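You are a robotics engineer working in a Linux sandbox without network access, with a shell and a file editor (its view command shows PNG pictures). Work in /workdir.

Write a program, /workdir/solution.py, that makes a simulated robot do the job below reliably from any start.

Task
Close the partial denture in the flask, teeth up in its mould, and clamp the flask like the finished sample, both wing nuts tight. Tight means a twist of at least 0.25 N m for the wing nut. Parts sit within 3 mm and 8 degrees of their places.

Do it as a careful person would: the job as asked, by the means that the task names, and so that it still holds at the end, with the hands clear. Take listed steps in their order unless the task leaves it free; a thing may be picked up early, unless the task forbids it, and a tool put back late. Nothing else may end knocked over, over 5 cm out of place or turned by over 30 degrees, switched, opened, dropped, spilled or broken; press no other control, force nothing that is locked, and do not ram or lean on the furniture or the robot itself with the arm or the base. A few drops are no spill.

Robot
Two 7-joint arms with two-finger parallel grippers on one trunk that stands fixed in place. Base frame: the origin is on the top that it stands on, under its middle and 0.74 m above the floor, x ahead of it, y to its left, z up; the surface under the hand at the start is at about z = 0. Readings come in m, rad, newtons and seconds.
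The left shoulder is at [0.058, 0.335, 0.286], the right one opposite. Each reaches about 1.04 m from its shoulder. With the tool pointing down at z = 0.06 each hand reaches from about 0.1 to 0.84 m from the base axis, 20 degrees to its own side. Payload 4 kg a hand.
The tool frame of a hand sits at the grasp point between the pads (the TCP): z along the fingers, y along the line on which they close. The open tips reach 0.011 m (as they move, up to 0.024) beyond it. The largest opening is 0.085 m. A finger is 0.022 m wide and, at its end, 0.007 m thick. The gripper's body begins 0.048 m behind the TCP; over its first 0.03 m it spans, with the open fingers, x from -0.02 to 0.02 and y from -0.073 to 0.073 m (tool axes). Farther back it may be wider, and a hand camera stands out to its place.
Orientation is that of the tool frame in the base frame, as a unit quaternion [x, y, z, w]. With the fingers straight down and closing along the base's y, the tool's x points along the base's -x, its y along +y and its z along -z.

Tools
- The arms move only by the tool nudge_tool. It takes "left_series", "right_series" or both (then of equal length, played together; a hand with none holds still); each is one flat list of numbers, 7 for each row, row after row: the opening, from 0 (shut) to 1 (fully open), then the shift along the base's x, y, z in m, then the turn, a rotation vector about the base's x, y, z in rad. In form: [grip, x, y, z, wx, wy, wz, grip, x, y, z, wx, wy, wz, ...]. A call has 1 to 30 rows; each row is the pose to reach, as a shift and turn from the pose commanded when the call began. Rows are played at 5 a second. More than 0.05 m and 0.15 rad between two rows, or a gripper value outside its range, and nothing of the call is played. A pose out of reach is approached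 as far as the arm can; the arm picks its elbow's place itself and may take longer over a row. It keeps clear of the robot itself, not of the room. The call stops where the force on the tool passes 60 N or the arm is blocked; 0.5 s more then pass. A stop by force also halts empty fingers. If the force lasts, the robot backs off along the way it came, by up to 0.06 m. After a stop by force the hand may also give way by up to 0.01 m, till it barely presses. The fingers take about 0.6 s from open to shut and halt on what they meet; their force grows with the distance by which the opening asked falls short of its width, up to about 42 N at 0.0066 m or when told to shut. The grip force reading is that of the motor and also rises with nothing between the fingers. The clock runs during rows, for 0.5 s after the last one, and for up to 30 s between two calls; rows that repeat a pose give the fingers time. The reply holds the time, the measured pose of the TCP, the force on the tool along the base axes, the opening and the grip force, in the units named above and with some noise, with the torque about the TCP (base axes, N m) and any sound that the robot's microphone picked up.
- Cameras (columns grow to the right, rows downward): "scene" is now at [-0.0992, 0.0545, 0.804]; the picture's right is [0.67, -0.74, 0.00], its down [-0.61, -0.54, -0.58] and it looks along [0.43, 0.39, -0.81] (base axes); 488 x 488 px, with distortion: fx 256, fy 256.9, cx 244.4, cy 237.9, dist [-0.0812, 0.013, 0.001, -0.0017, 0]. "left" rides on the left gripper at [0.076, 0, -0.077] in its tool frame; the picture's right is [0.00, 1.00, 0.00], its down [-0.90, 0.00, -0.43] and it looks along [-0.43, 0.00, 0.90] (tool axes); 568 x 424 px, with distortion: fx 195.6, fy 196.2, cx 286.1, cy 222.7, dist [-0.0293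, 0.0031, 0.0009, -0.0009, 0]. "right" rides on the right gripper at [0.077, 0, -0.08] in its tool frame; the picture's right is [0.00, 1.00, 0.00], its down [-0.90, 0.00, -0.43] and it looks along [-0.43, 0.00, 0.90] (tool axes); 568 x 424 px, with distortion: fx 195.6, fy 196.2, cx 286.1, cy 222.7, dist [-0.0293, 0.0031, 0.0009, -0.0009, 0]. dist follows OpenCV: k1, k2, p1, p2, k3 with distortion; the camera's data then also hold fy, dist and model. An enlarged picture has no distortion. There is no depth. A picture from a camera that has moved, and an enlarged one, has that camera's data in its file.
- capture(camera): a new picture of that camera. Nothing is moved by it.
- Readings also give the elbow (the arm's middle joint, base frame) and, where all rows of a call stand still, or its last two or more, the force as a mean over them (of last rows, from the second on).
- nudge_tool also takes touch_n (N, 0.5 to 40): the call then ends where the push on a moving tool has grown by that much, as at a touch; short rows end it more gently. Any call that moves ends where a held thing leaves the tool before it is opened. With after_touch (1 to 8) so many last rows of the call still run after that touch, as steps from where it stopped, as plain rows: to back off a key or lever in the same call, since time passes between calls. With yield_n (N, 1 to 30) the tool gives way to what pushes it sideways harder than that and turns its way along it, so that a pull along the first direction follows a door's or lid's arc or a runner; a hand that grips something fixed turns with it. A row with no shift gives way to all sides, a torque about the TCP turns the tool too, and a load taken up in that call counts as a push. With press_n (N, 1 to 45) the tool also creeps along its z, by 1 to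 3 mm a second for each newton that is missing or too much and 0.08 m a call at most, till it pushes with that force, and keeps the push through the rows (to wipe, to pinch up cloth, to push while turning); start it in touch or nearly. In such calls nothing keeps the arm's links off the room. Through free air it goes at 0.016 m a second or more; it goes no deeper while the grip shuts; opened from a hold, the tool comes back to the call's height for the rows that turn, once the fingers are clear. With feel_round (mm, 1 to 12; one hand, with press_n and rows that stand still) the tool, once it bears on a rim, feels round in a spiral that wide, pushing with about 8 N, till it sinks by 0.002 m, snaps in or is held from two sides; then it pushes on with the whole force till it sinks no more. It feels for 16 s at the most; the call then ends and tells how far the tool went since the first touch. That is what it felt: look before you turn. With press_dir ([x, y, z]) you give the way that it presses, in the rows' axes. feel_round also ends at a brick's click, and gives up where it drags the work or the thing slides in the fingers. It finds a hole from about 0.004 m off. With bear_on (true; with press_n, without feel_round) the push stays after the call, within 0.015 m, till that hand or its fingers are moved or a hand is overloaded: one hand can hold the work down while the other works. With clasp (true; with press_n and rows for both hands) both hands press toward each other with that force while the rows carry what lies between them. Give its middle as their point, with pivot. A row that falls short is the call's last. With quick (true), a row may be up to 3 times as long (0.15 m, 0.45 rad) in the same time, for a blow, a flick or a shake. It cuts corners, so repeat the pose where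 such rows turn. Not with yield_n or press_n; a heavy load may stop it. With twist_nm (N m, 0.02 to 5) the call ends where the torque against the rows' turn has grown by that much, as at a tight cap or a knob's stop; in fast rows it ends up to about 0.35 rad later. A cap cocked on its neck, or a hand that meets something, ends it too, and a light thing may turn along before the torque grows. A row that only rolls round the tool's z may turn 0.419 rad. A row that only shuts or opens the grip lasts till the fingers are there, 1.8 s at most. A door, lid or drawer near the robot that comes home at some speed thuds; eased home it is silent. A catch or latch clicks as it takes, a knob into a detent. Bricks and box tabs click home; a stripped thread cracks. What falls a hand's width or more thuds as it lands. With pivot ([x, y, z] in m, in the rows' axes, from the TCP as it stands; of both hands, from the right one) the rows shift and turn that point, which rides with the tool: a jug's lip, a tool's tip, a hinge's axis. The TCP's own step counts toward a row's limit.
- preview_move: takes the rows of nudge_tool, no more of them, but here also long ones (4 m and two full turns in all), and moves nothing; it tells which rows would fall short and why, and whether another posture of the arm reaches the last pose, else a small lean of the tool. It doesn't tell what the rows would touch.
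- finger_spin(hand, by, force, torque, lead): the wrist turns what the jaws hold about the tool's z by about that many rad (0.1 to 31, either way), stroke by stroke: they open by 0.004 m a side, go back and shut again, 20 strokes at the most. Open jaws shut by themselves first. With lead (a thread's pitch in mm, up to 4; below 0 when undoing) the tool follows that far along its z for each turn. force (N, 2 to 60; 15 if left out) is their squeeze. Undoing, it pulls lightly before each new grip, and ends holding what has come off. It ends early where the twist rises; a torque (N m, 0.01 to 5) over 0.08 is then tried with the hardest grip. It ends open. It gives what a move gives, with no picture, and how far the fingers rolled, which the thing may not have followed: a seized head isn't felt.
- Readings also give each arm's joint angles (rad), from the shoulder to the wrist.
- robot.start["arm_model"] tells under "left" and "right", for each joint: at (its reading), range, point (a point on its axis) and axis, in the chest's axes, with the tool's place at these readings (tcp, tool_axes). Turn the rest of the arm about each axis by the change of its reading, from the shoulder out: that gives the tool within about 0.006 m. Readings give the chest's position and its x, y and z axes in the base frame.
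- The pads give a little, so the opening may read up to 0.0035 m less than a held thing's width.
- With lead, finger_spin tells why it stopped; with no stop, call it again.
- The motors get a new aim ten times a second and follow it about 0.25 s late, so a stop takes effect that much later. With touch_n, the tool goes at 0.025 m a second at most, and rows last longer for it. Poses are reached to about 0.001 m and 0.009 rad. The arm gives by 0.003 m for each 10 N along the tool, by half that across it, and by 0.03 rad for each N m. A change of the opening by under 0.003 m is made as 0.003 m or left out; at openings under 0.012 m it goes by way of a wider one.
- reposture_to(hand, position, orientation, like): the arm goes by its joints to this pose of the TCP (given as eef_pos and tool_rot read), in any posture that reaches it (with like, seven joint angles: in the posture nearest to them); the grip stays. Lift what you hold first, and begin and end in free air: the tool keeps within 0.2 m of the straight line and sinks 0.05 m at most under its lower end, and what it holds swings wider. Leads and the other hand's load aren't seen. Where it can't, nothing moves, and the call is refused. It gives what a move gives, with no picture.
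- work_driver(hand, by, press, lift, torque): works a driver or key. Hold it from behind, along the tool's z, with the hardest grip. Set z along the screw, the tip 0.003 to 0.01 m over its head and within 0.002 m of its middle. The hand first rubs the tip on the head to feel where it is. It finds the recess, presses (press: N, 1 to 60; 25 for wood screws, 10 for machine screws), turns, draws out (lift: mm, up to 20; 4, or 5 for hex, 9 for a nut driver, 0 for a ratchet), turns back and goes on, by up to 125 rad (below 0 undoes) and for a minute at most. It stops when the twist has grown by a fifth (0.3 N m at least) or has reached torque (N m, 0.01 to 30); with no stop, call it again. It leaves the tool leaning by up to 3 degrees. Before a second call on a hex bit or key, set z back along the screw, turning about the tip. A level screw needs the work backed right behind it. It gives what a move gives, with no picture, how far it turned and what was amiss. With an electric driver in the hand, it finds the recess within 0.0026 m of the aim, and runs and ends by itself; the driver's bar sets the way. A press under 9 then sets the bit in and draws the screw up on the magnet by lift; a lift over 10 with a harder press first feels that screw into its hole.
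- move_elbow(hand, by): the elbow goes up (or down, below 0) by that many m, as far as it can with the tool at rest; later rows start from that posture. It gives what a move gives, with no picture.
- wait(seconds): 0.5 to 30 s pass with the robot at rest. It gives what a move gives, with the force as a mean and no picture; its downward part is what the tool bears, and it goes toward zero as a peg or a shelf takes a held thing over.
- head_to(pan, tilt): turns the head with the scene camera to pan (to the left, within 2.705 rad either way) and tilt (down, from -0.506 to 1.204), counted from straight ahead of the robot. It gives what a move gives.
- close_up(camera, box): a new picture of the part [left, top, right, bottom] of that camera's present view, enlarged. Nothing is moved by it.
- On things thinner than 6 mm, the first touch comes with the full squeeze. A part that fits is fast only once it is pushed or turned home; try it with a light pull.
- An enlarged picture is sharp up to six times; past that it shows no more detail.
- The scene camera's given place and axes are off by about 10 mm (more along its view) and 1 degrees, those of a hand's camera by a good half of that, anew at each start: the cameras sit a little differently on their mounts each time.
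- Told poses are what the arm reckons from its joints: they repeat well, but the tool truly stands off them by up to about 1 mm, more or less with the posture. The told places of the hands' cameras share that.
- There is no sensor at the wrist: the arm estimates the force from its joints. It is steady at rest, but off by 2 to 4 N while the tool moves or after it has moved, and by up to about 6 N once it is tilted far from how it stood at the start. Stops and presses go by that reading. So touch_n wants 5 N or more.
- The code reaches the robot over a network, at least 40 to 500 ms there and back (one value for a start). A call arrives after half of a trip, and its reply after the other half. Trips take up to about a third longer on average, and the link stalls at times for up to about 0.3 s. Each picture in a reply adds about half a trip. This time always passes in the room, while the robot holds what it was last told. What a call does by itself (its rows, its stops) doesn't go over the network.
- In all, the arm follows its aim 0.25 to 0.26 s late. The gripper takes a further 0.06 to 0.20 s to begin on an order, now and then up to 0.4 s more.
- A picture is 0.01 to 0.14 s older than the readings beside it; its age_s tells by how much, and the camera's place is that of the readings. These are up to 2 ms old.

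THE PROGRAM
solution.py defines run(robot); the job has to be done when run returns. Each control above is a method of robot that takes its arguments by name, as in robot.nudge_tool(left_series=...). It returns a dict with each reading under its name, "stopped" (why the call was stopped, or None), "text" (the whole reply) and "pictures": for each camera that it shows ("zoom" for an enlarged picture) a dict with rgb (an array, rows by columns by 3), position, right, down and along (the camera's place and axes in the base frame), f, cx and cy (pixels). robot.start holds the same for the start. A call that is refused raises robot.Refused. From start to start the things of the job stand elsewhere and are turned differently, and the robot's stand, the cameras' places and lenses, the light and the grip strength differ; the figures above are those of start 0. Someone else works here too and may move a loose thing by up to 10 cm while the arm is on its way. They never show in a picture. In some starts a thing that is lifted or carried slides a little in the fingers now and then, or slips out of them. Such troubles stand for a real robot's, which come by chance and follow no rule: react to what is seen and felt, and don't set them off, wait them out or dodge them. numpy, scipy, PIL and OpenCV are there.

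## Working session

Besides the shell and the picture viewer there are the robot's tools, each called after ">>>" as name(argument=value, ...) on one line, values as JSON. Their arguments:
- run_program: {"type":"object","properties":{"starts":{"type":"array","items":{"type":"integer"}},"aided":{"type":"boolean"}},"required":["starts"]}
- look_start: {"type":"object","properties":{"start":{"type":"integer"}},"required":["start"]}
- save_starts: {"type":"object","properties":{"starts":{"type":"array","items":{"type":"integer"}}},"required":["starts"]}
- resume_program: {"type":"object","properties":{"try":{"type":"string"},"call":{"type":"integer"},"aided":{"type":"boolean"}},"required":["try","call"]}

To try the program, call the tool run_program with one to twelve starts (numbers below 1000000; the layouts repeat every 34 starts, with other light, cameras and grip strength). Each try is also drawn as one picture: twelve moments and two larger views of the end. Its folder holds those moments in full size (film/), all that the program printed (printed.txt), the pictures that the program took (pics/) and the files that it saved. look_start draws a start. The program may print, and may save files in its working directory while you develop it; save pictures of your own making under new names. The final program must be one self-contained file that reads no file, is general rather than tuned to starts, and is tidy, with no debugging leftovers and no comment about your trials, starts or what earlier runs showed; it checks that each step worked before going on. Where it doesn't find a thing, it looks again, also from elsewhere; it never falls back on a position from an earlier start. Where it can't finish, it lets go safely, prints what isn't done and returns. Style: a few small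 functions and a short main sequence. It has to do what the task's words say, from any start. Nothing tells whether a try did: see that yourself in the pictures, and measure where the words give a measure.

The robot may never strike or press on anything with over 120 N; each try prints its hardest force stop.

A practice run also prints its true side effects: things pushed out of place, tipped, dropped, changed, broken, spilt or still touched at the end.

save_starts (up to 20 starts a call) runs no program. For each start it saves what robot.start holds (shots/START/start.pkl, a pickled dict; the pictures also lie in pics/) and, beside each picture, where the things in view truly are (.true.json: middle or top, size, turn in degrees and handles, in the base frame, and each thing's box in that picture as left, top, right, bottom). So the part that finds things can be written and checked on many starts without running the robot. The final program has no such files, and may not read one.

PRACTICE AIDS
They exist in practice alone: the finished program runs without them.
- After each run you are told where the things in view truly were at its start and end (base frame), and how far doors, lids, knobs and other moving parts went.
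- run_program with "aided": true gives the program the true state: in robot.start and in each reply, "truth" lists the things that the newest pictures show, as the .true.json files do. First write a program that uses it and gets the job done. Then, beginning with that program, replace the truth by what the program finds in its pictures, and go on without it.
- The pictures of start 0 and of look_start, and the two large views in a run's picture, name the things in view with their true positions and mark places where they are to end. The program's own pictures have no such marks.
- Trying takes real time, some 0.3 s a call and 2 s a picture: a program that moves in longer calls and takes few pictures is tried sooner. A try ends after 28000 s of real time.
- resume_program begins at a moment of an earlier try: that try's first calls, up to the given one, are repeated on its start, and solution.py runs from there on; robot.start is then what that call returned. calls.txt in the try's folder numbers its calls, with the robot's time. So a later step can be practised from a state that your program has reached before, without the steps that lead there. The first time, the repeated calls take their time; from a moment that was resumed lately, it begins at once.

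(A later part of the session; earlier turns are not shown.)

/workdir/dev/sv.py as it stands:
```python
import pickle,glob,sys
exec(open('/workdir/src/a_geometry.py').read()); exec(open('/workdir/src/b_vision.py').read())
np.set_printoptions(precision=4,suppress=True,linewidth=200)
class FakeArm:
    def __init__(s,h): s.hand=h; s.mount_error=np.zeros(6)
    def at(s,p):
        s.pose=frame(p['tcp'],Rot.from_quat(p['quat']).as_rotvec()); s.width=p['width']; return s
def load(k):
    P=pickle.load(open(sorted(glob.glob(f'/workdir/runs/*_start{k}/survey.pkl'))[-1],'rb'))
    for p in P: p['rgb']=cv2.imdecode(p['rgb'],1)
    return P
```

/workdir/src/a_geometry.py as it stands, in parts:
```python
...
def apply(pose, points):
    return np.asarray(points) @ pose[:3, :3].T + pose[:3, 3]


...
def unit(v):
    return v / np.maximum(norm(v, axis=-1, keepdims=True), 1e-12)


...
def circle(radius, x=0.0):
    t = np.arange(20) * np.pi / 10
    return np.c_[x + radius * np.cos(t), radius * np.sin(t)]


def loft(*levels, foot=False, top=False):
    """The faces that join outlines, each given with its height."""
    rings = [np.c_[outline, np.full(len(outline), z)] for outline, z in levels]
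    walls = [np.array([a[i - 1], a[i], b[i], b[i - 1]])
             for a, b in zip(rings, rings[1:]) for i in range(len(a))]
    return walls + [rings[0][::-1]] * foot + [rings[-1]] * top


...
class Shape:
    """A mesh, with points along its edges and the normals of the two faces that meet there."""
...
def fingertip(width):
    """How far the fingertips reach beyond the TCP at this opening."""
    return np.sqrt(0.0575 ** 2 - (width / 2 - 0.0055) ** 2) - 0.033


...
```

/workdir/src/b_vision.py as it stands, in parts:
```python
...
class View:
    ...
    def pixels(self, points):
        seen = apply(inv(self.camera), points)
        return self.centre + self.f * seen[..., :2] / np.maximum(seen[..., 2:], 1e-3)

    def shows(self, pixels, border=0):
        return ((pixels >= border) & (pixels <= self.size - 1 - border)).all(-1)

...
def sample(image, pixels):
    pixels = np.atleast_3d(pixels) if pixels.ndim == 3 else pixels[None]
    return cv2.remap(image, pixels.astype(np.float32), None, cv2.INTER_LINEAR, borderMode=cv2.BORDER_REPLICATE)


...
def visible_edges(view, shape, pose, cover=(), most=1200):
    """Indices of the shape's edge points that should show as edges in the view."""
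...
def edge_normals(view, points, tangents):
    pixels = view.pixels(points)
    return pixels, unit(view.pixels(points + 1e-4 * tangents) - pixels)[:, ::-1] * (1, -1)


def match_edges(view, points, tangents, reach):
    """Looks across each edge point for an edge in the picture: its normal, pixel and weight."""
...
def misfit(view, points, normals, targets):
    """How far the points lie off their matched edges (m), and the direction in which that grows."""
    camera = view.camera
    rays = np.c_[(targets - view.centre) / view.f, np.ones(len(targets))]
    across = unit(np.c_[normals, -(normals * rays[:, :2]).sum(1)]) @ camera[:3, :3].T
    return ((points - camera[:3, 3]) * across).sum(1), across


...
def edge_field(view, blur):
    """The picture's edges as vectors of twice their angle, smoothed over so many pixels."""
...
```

View /workdir/dev/m1.png

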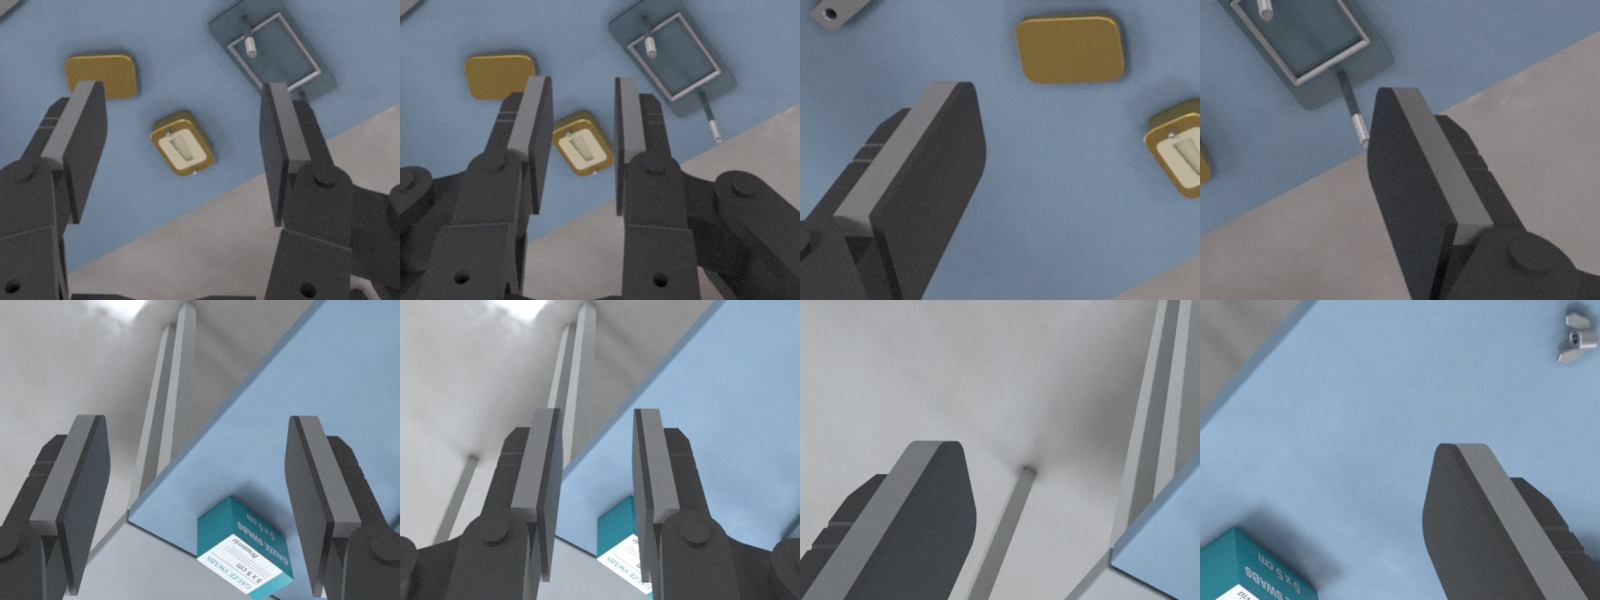

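```bash
cd /workdir; cat > dev/pad.py <<'E'
exec(open('/workdir/dev/sv.py').read())
def pad_faces(width,P):
    a,t,r,L1,L2,y0,y1,y2,k=P
    y,z=500*width,1000*fingertip(width)+t+k*(width-.05)*100
    def outline(L):
        th=np.linspace(0,np.pi/2,6)
        return np.vstack([[(-a,z-L),(a,z-L)],np.c_[a-r+r*np.cos(th),z-r+r*np.sin(th)],np.c_[-a+r-r*np.sin(th),z-r+r*np.cos(th)]])
    f=loft((outline(L1),-y-y1),(outline(L1),-y-y0),foot=True,top=True)+loft((outline(L2),-y-y2),(outline(L2),-y-y1-.001),foot=True,top=True)
    return [q[:,[0,2,1]]*(s,-s,1) for s in (1,-1) for q in f]
class FV(View):
    def fingers(s): return np.zeros((0,3,3))
def overlay(v,pts,z=1.4):
    im=cv2.resize((255*(np.clip(v.image,0,255)/255)**.6).astype(np.uint8)[:,:,::-1].copy(),None,fx=z,fy=z,interpolation=cv2.INTER_CUBIC)
    for q in v.pixels(pts): cv2.circle(im,tuple(np.round(((q+.5)*z-.5)*8).astype(int)),6,(0,255,0),-1,cv2.LINE_AA,3)
    return im
if __name__=='__main__':
    a=FakeArm('left'); a.mount_error=np.array([0.0041,0.0065,-0.0169,0.0098,-0.0073,-0.0016]); ims=[]
    for p in [p for p in load(0) if p['tag'][0]=='finger'][:3:2]:
        v=FV(a.at(p),p); S=Shape(pad_faces(v.width,(11,0,5,37.5,31,0,1.7,6.5,0)),1.2); i=visible_edges(v,S,v.tool); ims.append(overlay(v,apply(v.tool,S.points[i])))
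    cv2.imwrite('/workdir/dev/m1.png',np.hstack(ims))
E
python dev/pad.py
```

```text
(no output)
```

View /workdir/dev/m1.png

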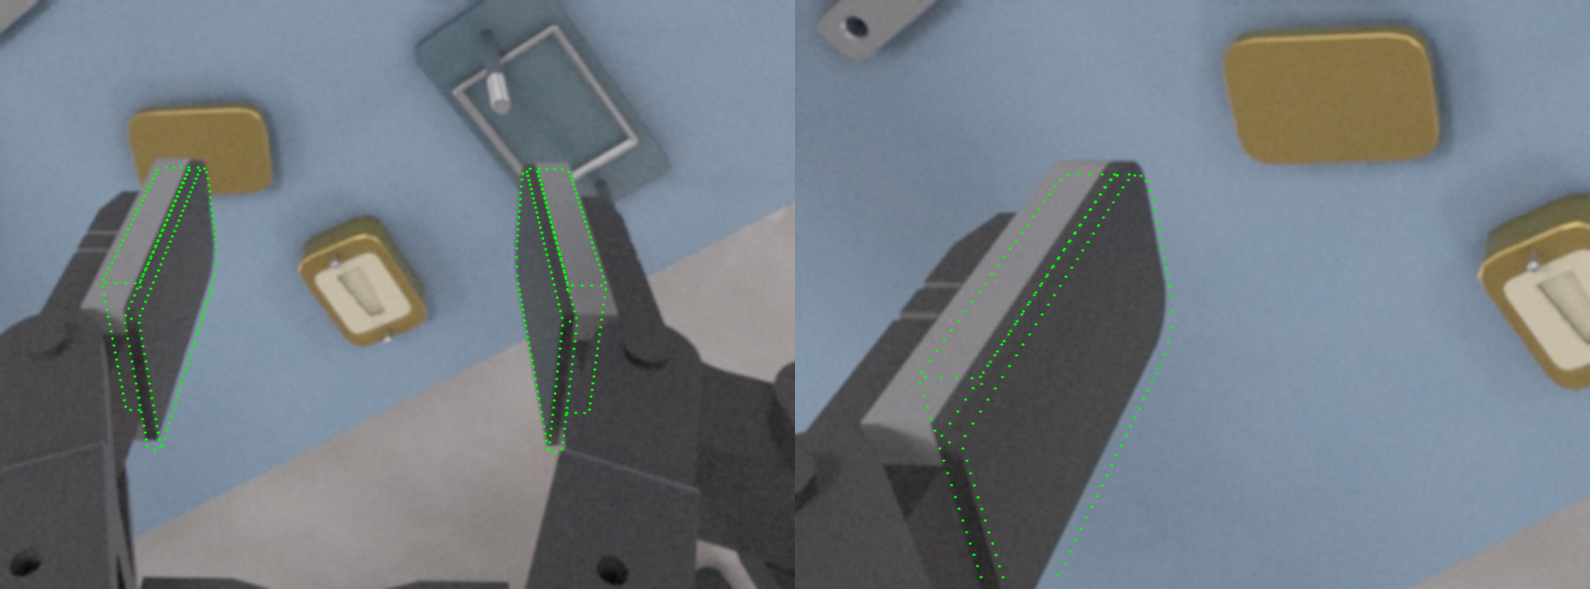

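```bash
cd /workdir; cat > dev/pad2.py <<'E'
exec(open('/workdir/dev/pad.py').read().split("if __name__")[0])
from scipy.optimize import least_squares
def pad_edges(width,P):
    # points and tangents of the edges that the camera sees, tool frame
    a,t,r,L1,y0,y1,y2,k,tilt=P
    y,z=500*width,1000*fingertip(width)+t+k*(width-.05)*20
    th=np.linspace(0,np.pi/2,8); u=np.linspace(.08,.92,14)[:,None]
    L=lambda p,q:(np.array(p)+u*(np.array(q)-np.array(p)),np.tile(unit(np.array(q,float)-p),(len(u),1)))
    E=[L((a,yy,z-r),(a,yy,z-L1)) for yy in (y0,y1,y2)]+[L((-a,y0,z-r),(-a,y0,z-L1)),L((a-r,y0,z),(r-a,y0,z))]
    E+=[L((a,y0,z-L1),(-a,y0,z-L1)),L((a,y1,z-L1),(-a,y1,z-L1))]
    E+=[(np.c_[-a+r-r*np.sin(th),y0+0*th,z-r+r*np.cos(th)],np.c_[-np.cos(th),0*th,-np.sin(th)])]
    # silhouette of the rounded tip as seen from the camera
    s=np.arctan2(z+77+15,76-a); s=np.pi/2-np.arctan2(76-a,z+92)
    g=np.arctan2(z+92,76.-a)
    E+=[L((a-r+r*np.sin(g),y0,z-r+r*np.cos(g)),(a-r+r*np.sin(g),y2,z-r+r*np.cos(g)))]
    p=np.vstack([e[0] for e in E]); d=np.vstack([e[1] for e in E]); p[:,1]+=y+tilt*(z-p[:,2])/37.5
    return np.vstack([p,p*(1,-1,1)])/1e3,np.vstack([d,d*(1,-1,1)])
def cams(ks):
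    C=[]
    for k in ks:
        A=load(k)
        for h in ('left','right'):
            a=FakeArm(h); V=[FV(a.at(p),p) for p in A if p['tag'][0]=='finger' and p['hand']==h]
            if V: C.append((k,a,V))
    return C
def coarse(a,V,P):
    best=(-1,None)
    for dz in np.arange(-.027,.028,.003):
        a.mount_error=np.array([0,0,dz,0,0,0.]); v=V[0]; p,d=pad_edges(v.width,P); p=apply(v.tool,p); d=d@v.tool[:3,:3].T
        E=edge_field(v,5); _,n=edge_normals(v,p,d); db=np.c_[n[:,0]**2-n[:,1]**2,2*n[:,0]*n[:,1]]
        l=np.arange(-.021,.0211,.001); sh=np.array([(x,y,0) for x in l for y in l])
        sc=(sample(E,v.pixels(p-(sh@v.tool[:3,:3].T)[:,None]))*db).sum(2).mean(1)
        if sc.max()>best[0]: best=(sc.max(),np.r_[sh[sc.argmax()][:2],dz,0,0,0])
    a.mount_error=best[1]; return best[0]
def match(V,P,reach):
    M=[]
    for v in V:
        p,d=pad_edges(v.width,P); p=apply(v.tool,p); ok=v.shows(v.pixels(p),4)
        M.append((v,ok,*match_edges(v,p[ok],(d@v.tool[:3,:3].T)[ok],reach/1e3)))
    return M
def res(M,P): return np.concatenate([misfit(v,apply(v.tool,pad_edges(v.width,P)[0][ok]),n,t)[0]*np.sqrt(w)*1e3 for v,ok,n,t,w in M])
if __name__=='__main__':
    C=cams([int(x) for x in sys.argv[1:]]); P=np.array([11,0,5,37.5,0,1.7,6.7,0,0.]); free=[0,2,3,4,5,6,7,8]
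    for k,a,V in C: print(k,a.hand,round(coarse(a,V,P),2),a.mount_error)
    for reach in (1,.7,.5,.4,.3,.2,.2,.15):
        Ms=[match(V,P,reach) for k,a,V in C]
        def f(x):
            Q=P.copy(); Q[free]=x[:len(free)]; out=[]
            for i,((k,a,V),M) in enumerate(zip(C,Ms)): a.mount_error=x[len(free)+6*i:][:6]/1e3; out+=[res(M,Q),a.mount_error[3:]/.012*.3]
            return np.concatenate(out+[(Q-P)*.3])
        s=least_squares(f,np.r_[P[free],np.concatenate([a.mount_error*1e3 for k,a,V in C])],loss='soft_l1',f_scale=.1,max_nfev=6); r=f(s.x); P[free]=s.x[:len(free)]
        print(reach,P,np.sqrt((r**2).mean()))
    for (k,a,V),M in zip(C,Ms): print(k,a.hand,a.mount_error,np.sqrt((res(M,P)**2).mean()).round(3),np.mean([m[4].mean() for m in M]).round(2))
    k,a,V=C[0]; cv2.imwrite('/workdir/dev/m1.png',np.hstack([overlay(v,apply(v.tool,pad_edges(v.width,P)[0]),1.2) for v in V[0:3:2]]))
E
time python dev/pad2.py 0 20 13
```

```text
0 left 0.72 [ 0.002  0.006 -0.018  0.     0.     0.   ]
0 right 0.75 [-0.001 -0.001 -0.     0.     0.     0.   ]
20 left 0.66 [-0.001 -0.002 -0.     0.     0.     0.   ]
20 right 0.69 [0.    0.002 0.006 0.    0.    0.   ]
13 right 0.7 [-0.005  0.004  0.003  0.     0.     0.   ]
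1 [11.0229  0.      5.072  37.5394  0.1139  1.6226  6.7202 -0.0234 -0.062 ] 0.2604047646453135
0.7 [10.9192  0.      5.1726 37.4687  0.076   1.5815  6.6893 -0.0079 -0.0545] 0.16321039358412165
0.5 [10.9014  0.      4.9365 37.5257  0.0736  1.5774  6.6872 -0.084  -0.0671] 0.08468742733428135
0.4 [10.9004  0.      4.9006 37.4951  0.066   1.5689  6.6813 -0.0945 -0.0618] 0.0808533211779322
0.3 [10.9017  0.      4.8977 37.5011  0.0676  1.5695  6.6807 -0.0954 -0.0629] 0.07622377268094023
0.2 [10.9037  0.      4.9077 37.5101  0.0702  1.5691  6.6819 -0.0908 -0.0632] 0.0685932766077179
0.2 [10.9041  0.      4.9101 37.5174  0.0716  1.57    6.6834 -0.0899 -0.0646] 0.06823018841593723
0.15 [10.9039  0.      4.9225 37.5344  0.0731  1.569   6.6845 -0.0837 -0.0661] 0.0634657002289004
0 left [ 0.0019  0.0062 -0.0175  0.0106  0.0014 -0.0094] 0.069 0.72
0 right [-0.0031 -0.     -0.0009  0.0153  0.0182 -0.0039] 0.073 0.61
20 left [-0.001  -0.0017 -0.0007  0.0029  0.0042 -0.005 ] 0.046 0.79
20 right [-0.0004  0.002   0.0046  0.0064  0.0074 -0.0019] 0.065 0.76
13 right [-0.0065  0.0035  0.0043 -0.0067  0.0042 -0.0002] 0.052 0.78
real	0m14.564s
user	0m16.243s
sys	0m0.592s
```

View /workdir/dev/m1.png

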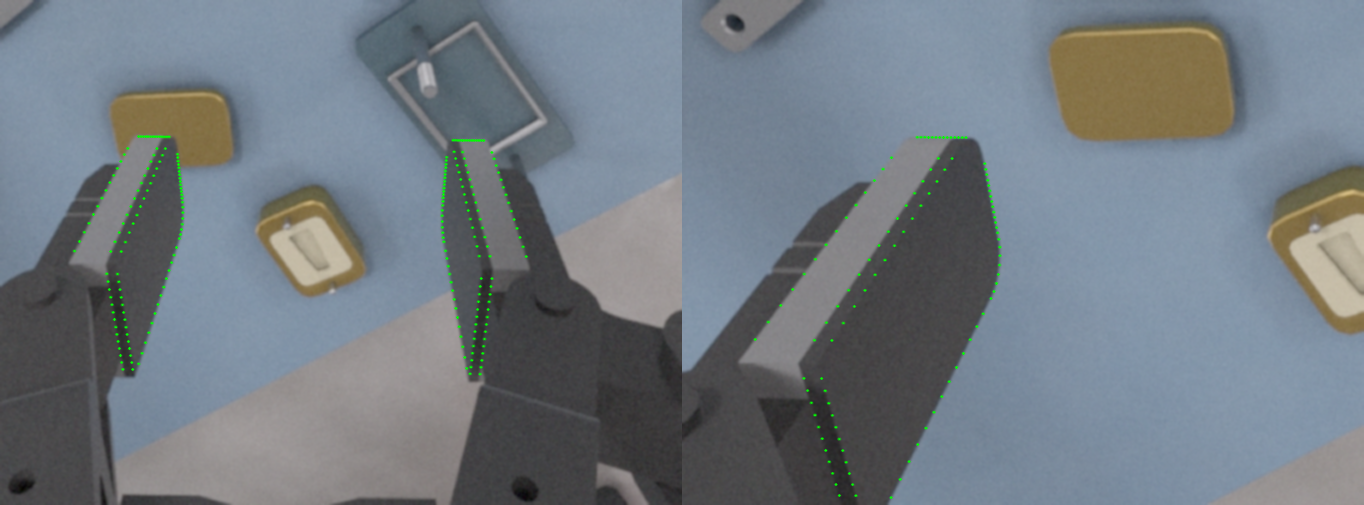

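```bash
cd /workdir && ls -la . src dev && cat src/a_geometry.py
```

```text
.:
total 36
drwxr-xr-x  8 agent agent 4096 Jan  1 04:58 .
drwxr-xr-x 22 root  root  4096 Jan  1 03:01 ..
drwxr-xr-x  3 agent agent 4096 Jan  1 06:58 dev
drwxr-xr-x  2 agent agent 4096 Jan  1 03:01 pics
drwxr-xr-x 23 agent agent 4096 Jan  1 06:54 runs
drwxr-xr-x 36 agent agent 4096 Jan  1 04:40 shots
-rw-r--r--  1 agent agent 2588 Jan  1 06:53 solution.py
drwxr-xr-x  2 agent agent 4096 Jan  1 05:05 src
drwxr-xr-x  3 agent agent 4096 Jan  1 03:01 start0

dev:
total 150056
drwxr-xr-x 3 agent agent      4096 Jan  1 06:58 .
drwxr-xr-x 8 agent agent      4096 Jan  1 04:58 ..
drwxr-xr-x 2 agent agent      4096 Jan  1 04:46 __pycache__
-rw-r--r-- 1 agent agent       176 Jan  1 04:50 cal0.npy
-rw-r--r-- 1 agent agent      1243 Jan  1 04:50 cal0.py
-rw-r--r-- 1 agent agent       176 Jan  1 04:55 cal1.npy
-rw-r--r-- 1 agent agent      2588 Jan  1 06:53 collect.py
-rw-r--r-- 1 agent agent 145858041 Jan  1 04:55 fit1.pkl
-rw-r--r-- 1 agent agent      4638 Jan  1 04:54 fit1.py
-rw-r--r-- 1 agent agent       827 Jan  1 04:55 fit2.py
-rw-r--r-- 1 agent agent      1631 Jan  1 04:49 geo.py
-rw-r--r-- 1 agent agent       664 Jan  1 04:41 layouts.py
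-rw-r--r-- 1 agent agent     34698 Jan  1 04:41 layouts.txt
-rw-r--r-- 1 agent agent      2415 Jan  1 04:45 lib0.py
-rw-r--r-- 1 agent agent    681060 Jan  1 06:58 m1.png
-rw-r--r-- 1 agent agent   3355310 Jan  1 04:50 m2.png
-rw-r--r-- 1 agent agent   3604632 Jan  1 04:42 m3.png
-rw-r--r-- 1 agent agent      8390 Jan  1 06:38 mech.py
-rw-r--r-- 1 agent agent       779 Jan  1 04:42 mont.py
-rw-r--r-- 1 agent agent       886 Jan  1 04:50 o1.py
-rw-r--r-- 1 agent agent      1309 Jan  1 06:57 pad.py
-rw-r--r-- 1 agent agent      3368 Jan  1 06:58 pad2.py
-rw-r--r-- 1 agent agent       296 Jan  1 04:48 pk.py
-rw-r--r-- 1 agent agent      3607 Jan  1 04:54 shapes.py
-rw-r--r-- 1 agent agent       536 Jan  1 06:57 sv.py
-rw-r--r-- 1 agent agent       544 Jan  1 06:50 truth.py
-rw-r--r-- 1 agent agent      4643 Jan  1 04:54 vis.py

src:
total 28
drwxr-xr-x 2 agent agent 4096 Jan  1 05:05 .
drwxr-xr-x 8 agent agent 4096 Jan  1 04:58 ..
-rw-r--r-- 1 agent agent 7292 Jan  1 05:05 a_geometry.py
-rw-r--r-- 1 agent agent 8392 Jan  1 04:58 b_vision.py
"""Closes the partial denture in its flask and clamps the flask with the bar and both wing nuts.

The parts are found with the hand cameras by fitting their known shapes to the edges in the
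pictures. Poses are 4 x 4 matrices in the base frame; lengths are in m, shapes are drawn in mm.
"""
from dataclasses import dataclass, field
from itertools import product

import cv2
import numpy as np
from numpy.linalg import inv, norm
from scipy.spatial.transform import Rotation as Rot


class Trouble(Exception):
    """A step did not work out; it may be tried again."""


# ---------------------------------------------------------------- poses

def frame(place=(0, 0, 0), turn=(0, 0, 0)):
    pose = np.eye(4)
    pose[:3, 3], pose[:3, :3] = place, Rot.from_rotvec(turn).as_matrix()
    return pose


def flat(x, y, yaw, z=0.0):
    return frame((x, y, z), (0, 0, yaw))


def down(place, yaw, lean=0.0):
    """The tool pointing down; a positive lean turns it about its closing line, camera uppermost."""
    return frame(place, (0, 0, yaw)) @ frame(turn=(0, np.pi + lean, 0))


def shifted(pose, step):
    return frame(step) @ pose


def raised(pose, height):
    return shifted(pose, (0, 0, height))


def apply(pose, points):
    return np.asarray(points) @ pose[:3, :3].T + pose[:3, 3]


def change(a, b):
    """The shift and the rotation vector, in base axes, that take pose a to pose b."""
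    return np.r_[b[:3, 3] - a[:3, 3], Rot.from_matrix(b[:3, :3] @ a[:3, :3].T).as_rotvec()]


def changed(pose, by):
    return frame(pose[:3, 3] + by[:3], by[3:]) @ frame(-pose[:3, 3]) @ pose


def heading(pose):
    return np.arctan2(-pose[0, 1], pose[1, 1])


def wrap(angle):
    return (angle + np.pi) % (2 * np.pi) - np.pi


def unit(v):
    return v / np.maximum(norm(v, axis=-1, keepdims=True), 1e-12)


HALF_TURN = flat(0, 0, np.pi)


# ---------------------------------------------------------------- shapes

def rounded(corners, radius, steps=3):
    corners, t = np.array(corners, float), np.linspace(0, 1, steps + 1)[:, None]
    return np.vstack([b + radius * ((1 - t) ** 2 * unit(a - b) + t ** 2 * unit(c - b))
                      for a, b, c in zip(np.roll(corners, 1, 0), corners, np.roll(corners, -1, 0))])


def oblong(a, b, radius, narrow=None, steps=3):
    narrow = narrow or b
    return rounded([(a, -b), (a, b), (-a, narrow), (-a, -narrow)], radius, steps)


def circle(radius, x=0.0):
    t = np.arange(20) * np.pi / 10
    return np.c_[x + radius * np.cos(t), radius * np.sin(t)]


def loft(*levels, foot=False, top=False):
    """The faces that join outlines, each given with its height."""
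    rings = [np.c_[outline, np.full(len(outline), z)] for outline, z in levels]
    walls = [np.array([a[i - 1], a[i], b[i], b[i - 1]])
             for a, b in zip(rings, rings[1:]) for i in range(len(a))]
    return walls + [rings[0][::-1]] * foot + [rings[-1]] * top


def lathe(x, *profile, top=False):
    return loft(*[(circle(radius, x), z) for radius, z in profile], top=top)


def triangles(faces):
    return np.array([(f[0], f[i], f[i + 1]) for f in faces for i in range(1, len(f) - 1)]) / 1000


class Shape:
    """A mesh, with points along its edges and the normals of the two faces that meet there."""

    def __init__(self, faces, spacing):
        edges, rows = {}, []
        for face in faces:
            ahead = np.roll(face, -1, 0)
            normal = unit(np.cross(face, ahead).sum(0))
            for a, b in zip(face, ahead):
                edges.setdefault(frozenset((tuple(a.round(4)), tuple(b.round(4)))), [a, b]).append(normal)
        for a, b, *normals in edges.values():
            count = max(1, round(norm(b - a) / spacing))
            sharp = len(normals) == 1 or normals[0] @ normals[-1] < 0.8
            rows += [np.r_[(a + (b - a) * (i + 0.5) / count) / 1000, unit(b - a), normals[0], normals[-1], sharp]
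                     for i in range(count)]
        self.points, self.tangents, self.left, self.right, sharp = np.hsplit(np.array(rows), [3, 6, 9, 12])
        self.sharp, self.triangles = sharp[:, 0] > 0, triangles(faces)


def flask_wall(low, high):
    outer, inset = oblong(39, 28, 14), oblong(38, 27, 13.4)
    return (inset, low), (outer, low + 1), (outer, high - 1), (inset, high)


def clamp_faces():
    faces = loft((oblong(74, 40, 8.2), 0.3), (oblong(74, 40, 8.2), 11.7), top=True)
    faces += loft((oblong(44, 33, 2), 12), (oblong(44, 33, 2), 15.7), (oblong(41.7, 30.7, 0.3), 16),
                  (oblong(40, 29, 0.3), 14.6), (oblong(40, 29, 0.3), 12))
    for x in (-58, 58):
        faces += lathe(x, (3.6, 12), (3.6, 65)) + lathe(x, (4, 65), (4, 92.6), (3, 93.6), top=True)
    return faces


def lower_faces():
    mould = oblong(18.6, 8.35, 2.5, 5.25)
    faces = loft(*flask_wall(0, 22), (oblong(26, 21, 7), 22), foot=True)
    faces += loft((oblong(25.99, 21, 7), 22), (oblong(19.4, 9.15, 3, 6.05), 22), (mould, 20.9), (mould, 17.8), top=True)
    for x in (-32.5, 32.5):
        faces += lathe(x, (2.45, 22), (2.45, 30.6), (1.25, 32), top=True)
    return faces


def denture_faces():
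    gum = oblong(18.05, 7.65, 2.65, 4.65)
    faces = loft((gum, 0.3), (gum, 6), (oblong(16.8, 6.4, 2.15, 3.4), 7.2), foot=True, top=True)
    for x, a, b in ((-14, 3.3, 3.95), (-7, 3.3, 3.95), (1.8, 5.25, 4.9), (12.2, 5.25, 4.9)):
        tooth = oblong(a, b, 0.95 * min(a, b), steps=4)
        faces += loft(*[(k * tooth + (x, 0), z) for k, z in
                        ((0.94, 7.2), (1, 9.8), (0.97, 12.2), (0.84, 14.1), (0.6, 14.9), (0.2, 15.1))], top=True)
    return faces


def ring_faces():
    window, mouth = oblong(26, 21, 7), oblong(26.8, 21.8, 7.5)
    faces = loft((mouth, 0), *flask_wall(0, 24), (mouth, 24), (window, 23.2), (window, 0.8), (mouth, 0))
    return faces + [f for x in (-32.5, 32.5) for f in lathe(x, (3.8, 24), (2.7, 22.9))]


def lid_faces():
    plug = oblong(25, 20, 7)
    return loft((plug, 0), (plug, 6), foot=True) + loft(*flask_wall(6, 15), foot=True, top=True)


def bar_faces():
    faces = loft((oblong(71, 11, 6.4), 0.3), (oblong(71, 11, 6.4), 9.8), foot=True, top=True)
    return faces + [f for x in (-58, 58) for f in lathe(x, (5.1, 10), (4.4, 9.3))]


def nut_faces():
    faces = lathe(0, (7.9, 0), (8.5, 0.6), (8.5, 11.4), (7.9, 12), (5.2, 12), (4.3, 11.1), (4.3, 0.9), (5.2, 0), (7.9, 0))
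    rim = np.array([(8.3, 1.8), (15, 5), (20, 15), (18, 21), (12, 20), (7.6, 12)])
    side = np.array([(8.3, 2.7), (14.4, 5.6), (19.1, 15), (17.4, 20.1), (12.5, 19.3), (8.3, 11.6)])
    wing = loft((side, -1.7), (rim, -0.9), (rim, 0.9), (side, 1.7), foot=True, top=True)
    return faces + [f[:, [0, 2, 1]] * (s, -s, 1) for s in (1, -1) for f in wing]


def fingertip(width):
    """How far the fingertips reach beyond the TCP at this opening."""
    return np.sqrt(0.0575 ** 2 - (width / 2 - 0.0055) ** 2) - 0.033


def finger_triangles(width):
    """Both fingers, a little enlarged, in the tool frame."""
    y, z = 500 * width, 1000 * fingertip(width)
    sections = ((20, 0, 36, z - 70), (20, 0, 24, z - 42), (12, -0.5, 16, z - 36), (12, -0.5, 8.5, z + 1))
    finger = loft(*[(np.array([(a, y + b), (a, y + c), (-a, y + c), (-a, y + b)]), h) for a, b, c, h in sections],
                  foot=True, top=True)
    return triangles(finger + [f * (-1, -1, 1) for f in finger])
```

```bash
cd /workdir && cat src/b_vision.py
```

```text
# ---------------------------------------------------------------- fitting shapes to pictures

class View:
    """An enlarged picture of a hand camera, with the pose and the opening of its hand."""

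    def __init__(self, arm, picture):
        self.arm, self.tool, self.width = arm, arm.pose, arm.width
        self.f, self.centre = picture["f"], np.array([picture["cx"], picture["cy"]])
        axes = Rot.from_matrix(np.c_[picture["right"], picture["down"], picture["along"]])
        self.mount = inv(self.tool) @ frame(picture["position"], axes.as_rotvec())
        self.image = cv2.GaussianBlur(picture["rgb"].astype(np.float32), (0, 0), 0.8)
        self.size = np.array(self.image.shape[1::-1])

    @property
    def camera(self):
        return self.tool @ changed(self.mount, self.arm.mount_error)

    def pixels(self, points):
        seen = apply(inv(self.camera), points)
        return self.centre + self.f * seen[..., :2] / np.maximum(seen[..., 2:], 1e-3)

    def shows(self, pixels, border=0):
        return ((pixels >= border) & (pixels <= self.size - 1 - border)).all(-1)

    def fingers(self):
        return apply(self.tool, finger_triangles(self.width))


def sample(image, pixels):
    pixels = np.atleast_3d(pixels) if pixels.ndim == 3 else pixels[None]
    return cv2.remap(image, pixels.astype(np.float32), None, cv2.INTER_LINEAR, borderMode=cv2.BORDER_REPLICATE)


def hidden(eye, points, mesh):
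    """Which of the points the triangles hide from the eye."""
    a, b, c = (mesh - eye).transpose(1, 0, 2)
    normal = np.cross(b - a, c - a)
    offset = (normal * a).sum(1)
    a, b, c, normal, offset = (v[offset < 0] for v in (a, b, c, normal, offset))
    rays = unit(points - eye)
    i, j = np.nonzero((rays @ np.cross(a, b).T <= 0) & (rays @ np.cross(b, c).T <= 0) & (rays @ np.cross(c, a).T <= 0))
    result = np.zeros(len(points), bool)
    result[i[offset[j] / (rays[i] * normal[j]).sum(1) < norm(points[i] - eye, axis=1) - 0.0012]] = True
    return result


def visible_edges(view, shape, pose, cover=(), most=1200):
    """Indices of the shape's edge points that should show as edges in the view."""
    eye = view.camera[:3, 3]
    sight = unit(apply(inv(pose), eye) - shape.points)
    left, right = (sight * shape.left).sum(1) > 0, (sight * shape.right).sum(1) > 0
    across = np.abs((sight * shape.tangents).sum(1)) < 0.95
    index = np.nonzero(((left != right) | (shape.sharp & left)) & across)[0]
    index = index[view.shows(view.pixels(apply(pose, shape.points[index])), 4)]
    index = index[::len(index) // most + 1]
    mesh = np.concatenate([apply(pose, shape.triangles), view.fingers(), *cover])
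    return index[~hidden(eye, apply(pose, shape.points[index]), mesh)]


def edge_normals(view, points, tangents):
    pixels = view.pixels(points)
    return pixels, unit(view.pixels(points + 1e-4 * tangents) - pixels)[:, ::-1] * (1, -1)


def match_edges(view, points, tangents, reach):
    """Looks across each edge point for an edge in the picture: its normal, pixel and weight."""
    pixels, normals = edge_normals(view, points, tangents)
    spread = max(0.9, reach * view.f / np.median(norm(points - view.camera[:3, 3], axis=1)))
    step = max(0.5, spread / 8)
    offsets = np.arange(-int(2.5 * spread / step) - 2, int(2.5 * spread / step) + 3) * step
    lines = pixels[:, None] + normals[:, None] * offsets[:, None]
    profile = sum(sample(view.image, lines + k * normals[:, None, ::-1] * (1, -1)) for k in (-1.5, 0, 1.5)) / 3
    slope = norm(profile[:, 2:] - profile[:, :-2], axis=2) / (2 * step * np.sqrt(profile[:, 1:-1].mean(2) / 100 + 0.2))
    a, b, c = slope[:, :-2], slope[:, 1:-1], slope[:, 2:]
    at = offsets[2:-2] + step * np.clip(0.5 * (a - c) / np.minimum(a - 2 * b + c, -1e-6), -0.5, 0.5)
    weight = ((b >= a) & (b > c)) * b ** 2 / (b ** 2 + 36) * np.exp(-0.5 * (at / spread) ** 2)
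    best = np.arange(len(points)), weight.argmax(1)
    return normals, pixels + normals * at[best][:, None], weight[best]


def misfit(view, points, normals, targets):
    """How far the points lie off their matched edges (m), and the direction in which that grows."""
    camera = view.camera
    rays = np.c_[(targets - view.centre) / view.f, np.ones(len(targets))]
    across = unit(np.c_[normals, -(normals * rays[:, :2]).sum(1)]) @ camera[:3, :3].T
    return ((points - camera[:3, 3]) * across).sum(1), across


@dataclass
class Fit:
    pose: np.ndarray
    score: float
    matches: tuple = ()


def fit(view, shape, start, leeway, cover=(), reaches=(1.5, 1, 0.7, 0.5, 0.35, 0.25, 0.2), axes=np.eye(3)):
    """Refines a pose; leeway is how far it may be off in shift and turn along the given axes."""
    prior = np.kron(np.eye(2), axes.T) / np.array(leeway)[:, None]
    pose = start
    for turn, reach in enumerate(reaches):
        if turn % 3 == 0:
            index = visible_edges(view, shape, pose, cover)
        if len(index) < 25:
            return Fit(start, 0.0)
        points = apply(pose, shape.points[index])
        normals, targets, weights = match_edges(view, points, shape.tangents[index] @ pose[:3, :3].T, reach / 1000)
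        off, across = misfit(view, points, normals, targets)
        trust = np.sqrt(weights * 100 / len(index)) / max(0.0002, reach / 2000)
        rows = np.vstack([np.c_[across, np.cross(points - pose[:3, 3], across)] * trust[:, None], prior])
        pose = changed(pose, np.linalg.lstsq(rows, np.r_[-off * trust, prior @ change(pose, start)], rcond=None)[0])
    return Fit(pose, weights.mean(), (view, shape.points[index], normals, targets, weights))


def edge_field(view, blur):
    """The picture's edges as vectors of twice their angle, smoothed over so many pixels."""
    image = cv2.GaussianBlur(view.image, (0, 0), max(0.3, blur / 2))
    gx, gy = (cv2.Sobel(image, cv2.CV_32F, *order) / 8 for order in ((1, 0), (0, 1)))
    xx, yy, xy = (gx * gx).sum(2), (gy * gy).sum(2), (gx * gy).sum(2)
    floor = (image.mean(2) / 100 + 0.2) * 30 / (1 + blur / 2) ** 2
    return cv2.GaussianBlur(np.dstack([xx - yy, 2 * xy]) / (xx + yy + floor)[..., None], (0, 0), max(0.5, blur / 2))


def search(view, shape, starts, span, cover=(), keep=3):
    """The poses, among the starts and their level shifts by up to span, whose edges agree best."""
    step = max(0.0008, span / 9)
    blur = step * view.f / norm(starts[0][:3, 3] - view.camera[:3, 3])
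    edges = edge_field(view, blur)
    line = np.arange(-round(span / step), round(span / step) + 1) * step
    shifts = np.array([(x, y, 0) for x in line for y in line])
    found = []
    for start in starts:
        index = visible_edges(view, shape, start, cover, most=260)
        if len(index) < 15:
            continue
        points = apply(start, shape.points[index])
        _, n = edge_normals(view, points, shape.tangents[index] @ start[:3, :3].T)
        doubled = np.c_[n[:, 0] ** 2 - n[:, 1] ** 2, 2 * n[:, 0] * n[:, 1]]
        scores = (sample(edges, view.pixels(points + shifts[:, None])) * doubled).sum(2).mean(1)
        found.append(Fit(shifted(start, shifts[scores.argmax()]), scores.max()))
    return sorted(found, key=lambda f: -f.score)[:keep]


def solve_mount(arm, fits):
    """Finds how the camera truly sits on the hand, from several views of one part on the table."""
    pose = flat(*fits[-1].pose[:2, 3], heading(fits[-1].pose))
    leeway = np.array([0.008, 0.008, 0.015, 0.012, 0.012, 0.012, 1, 1, 0.0003, 0.001, 0.001, 1])
    for _ in range(4):
        level = change(flat(*pose[:2, 3], heading(pose)), pose)
        rows, gaps = [np.diag(1 / leeway)], [-np.r_[arm.mount_error, level] / leeway]
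        for view, local, normals, targets, weights in (f.matches for f in fits):
            points, axes = apply(pose, local), view.tool[:3, :3]
            off, across = misfit(view, points, normals, targets)
            trust = np.sqrt(weights * 60 / len(off)) / 0.0003
            rows.append(trust[:, None] * np.c_[-across @ axes, -np.cross(points - view.camera[:3, 3], across) @ axes,
                                               across, np.cross(points - pose[:3, 3], across)])
            gaps.append(-off * trust)
        step = np.linalg.lstsq(np.vstack(rows), np.concatenate(gaps), rcond=None)[0]
        arm.mount_error, pose = arm.mount_error + step[:6], changed(pose, step[6:])
    return pose, np.sqrt(np.mean([(gap ** 2).sum() / 60 for gap in gaps[1:]])) * 0.0003
```

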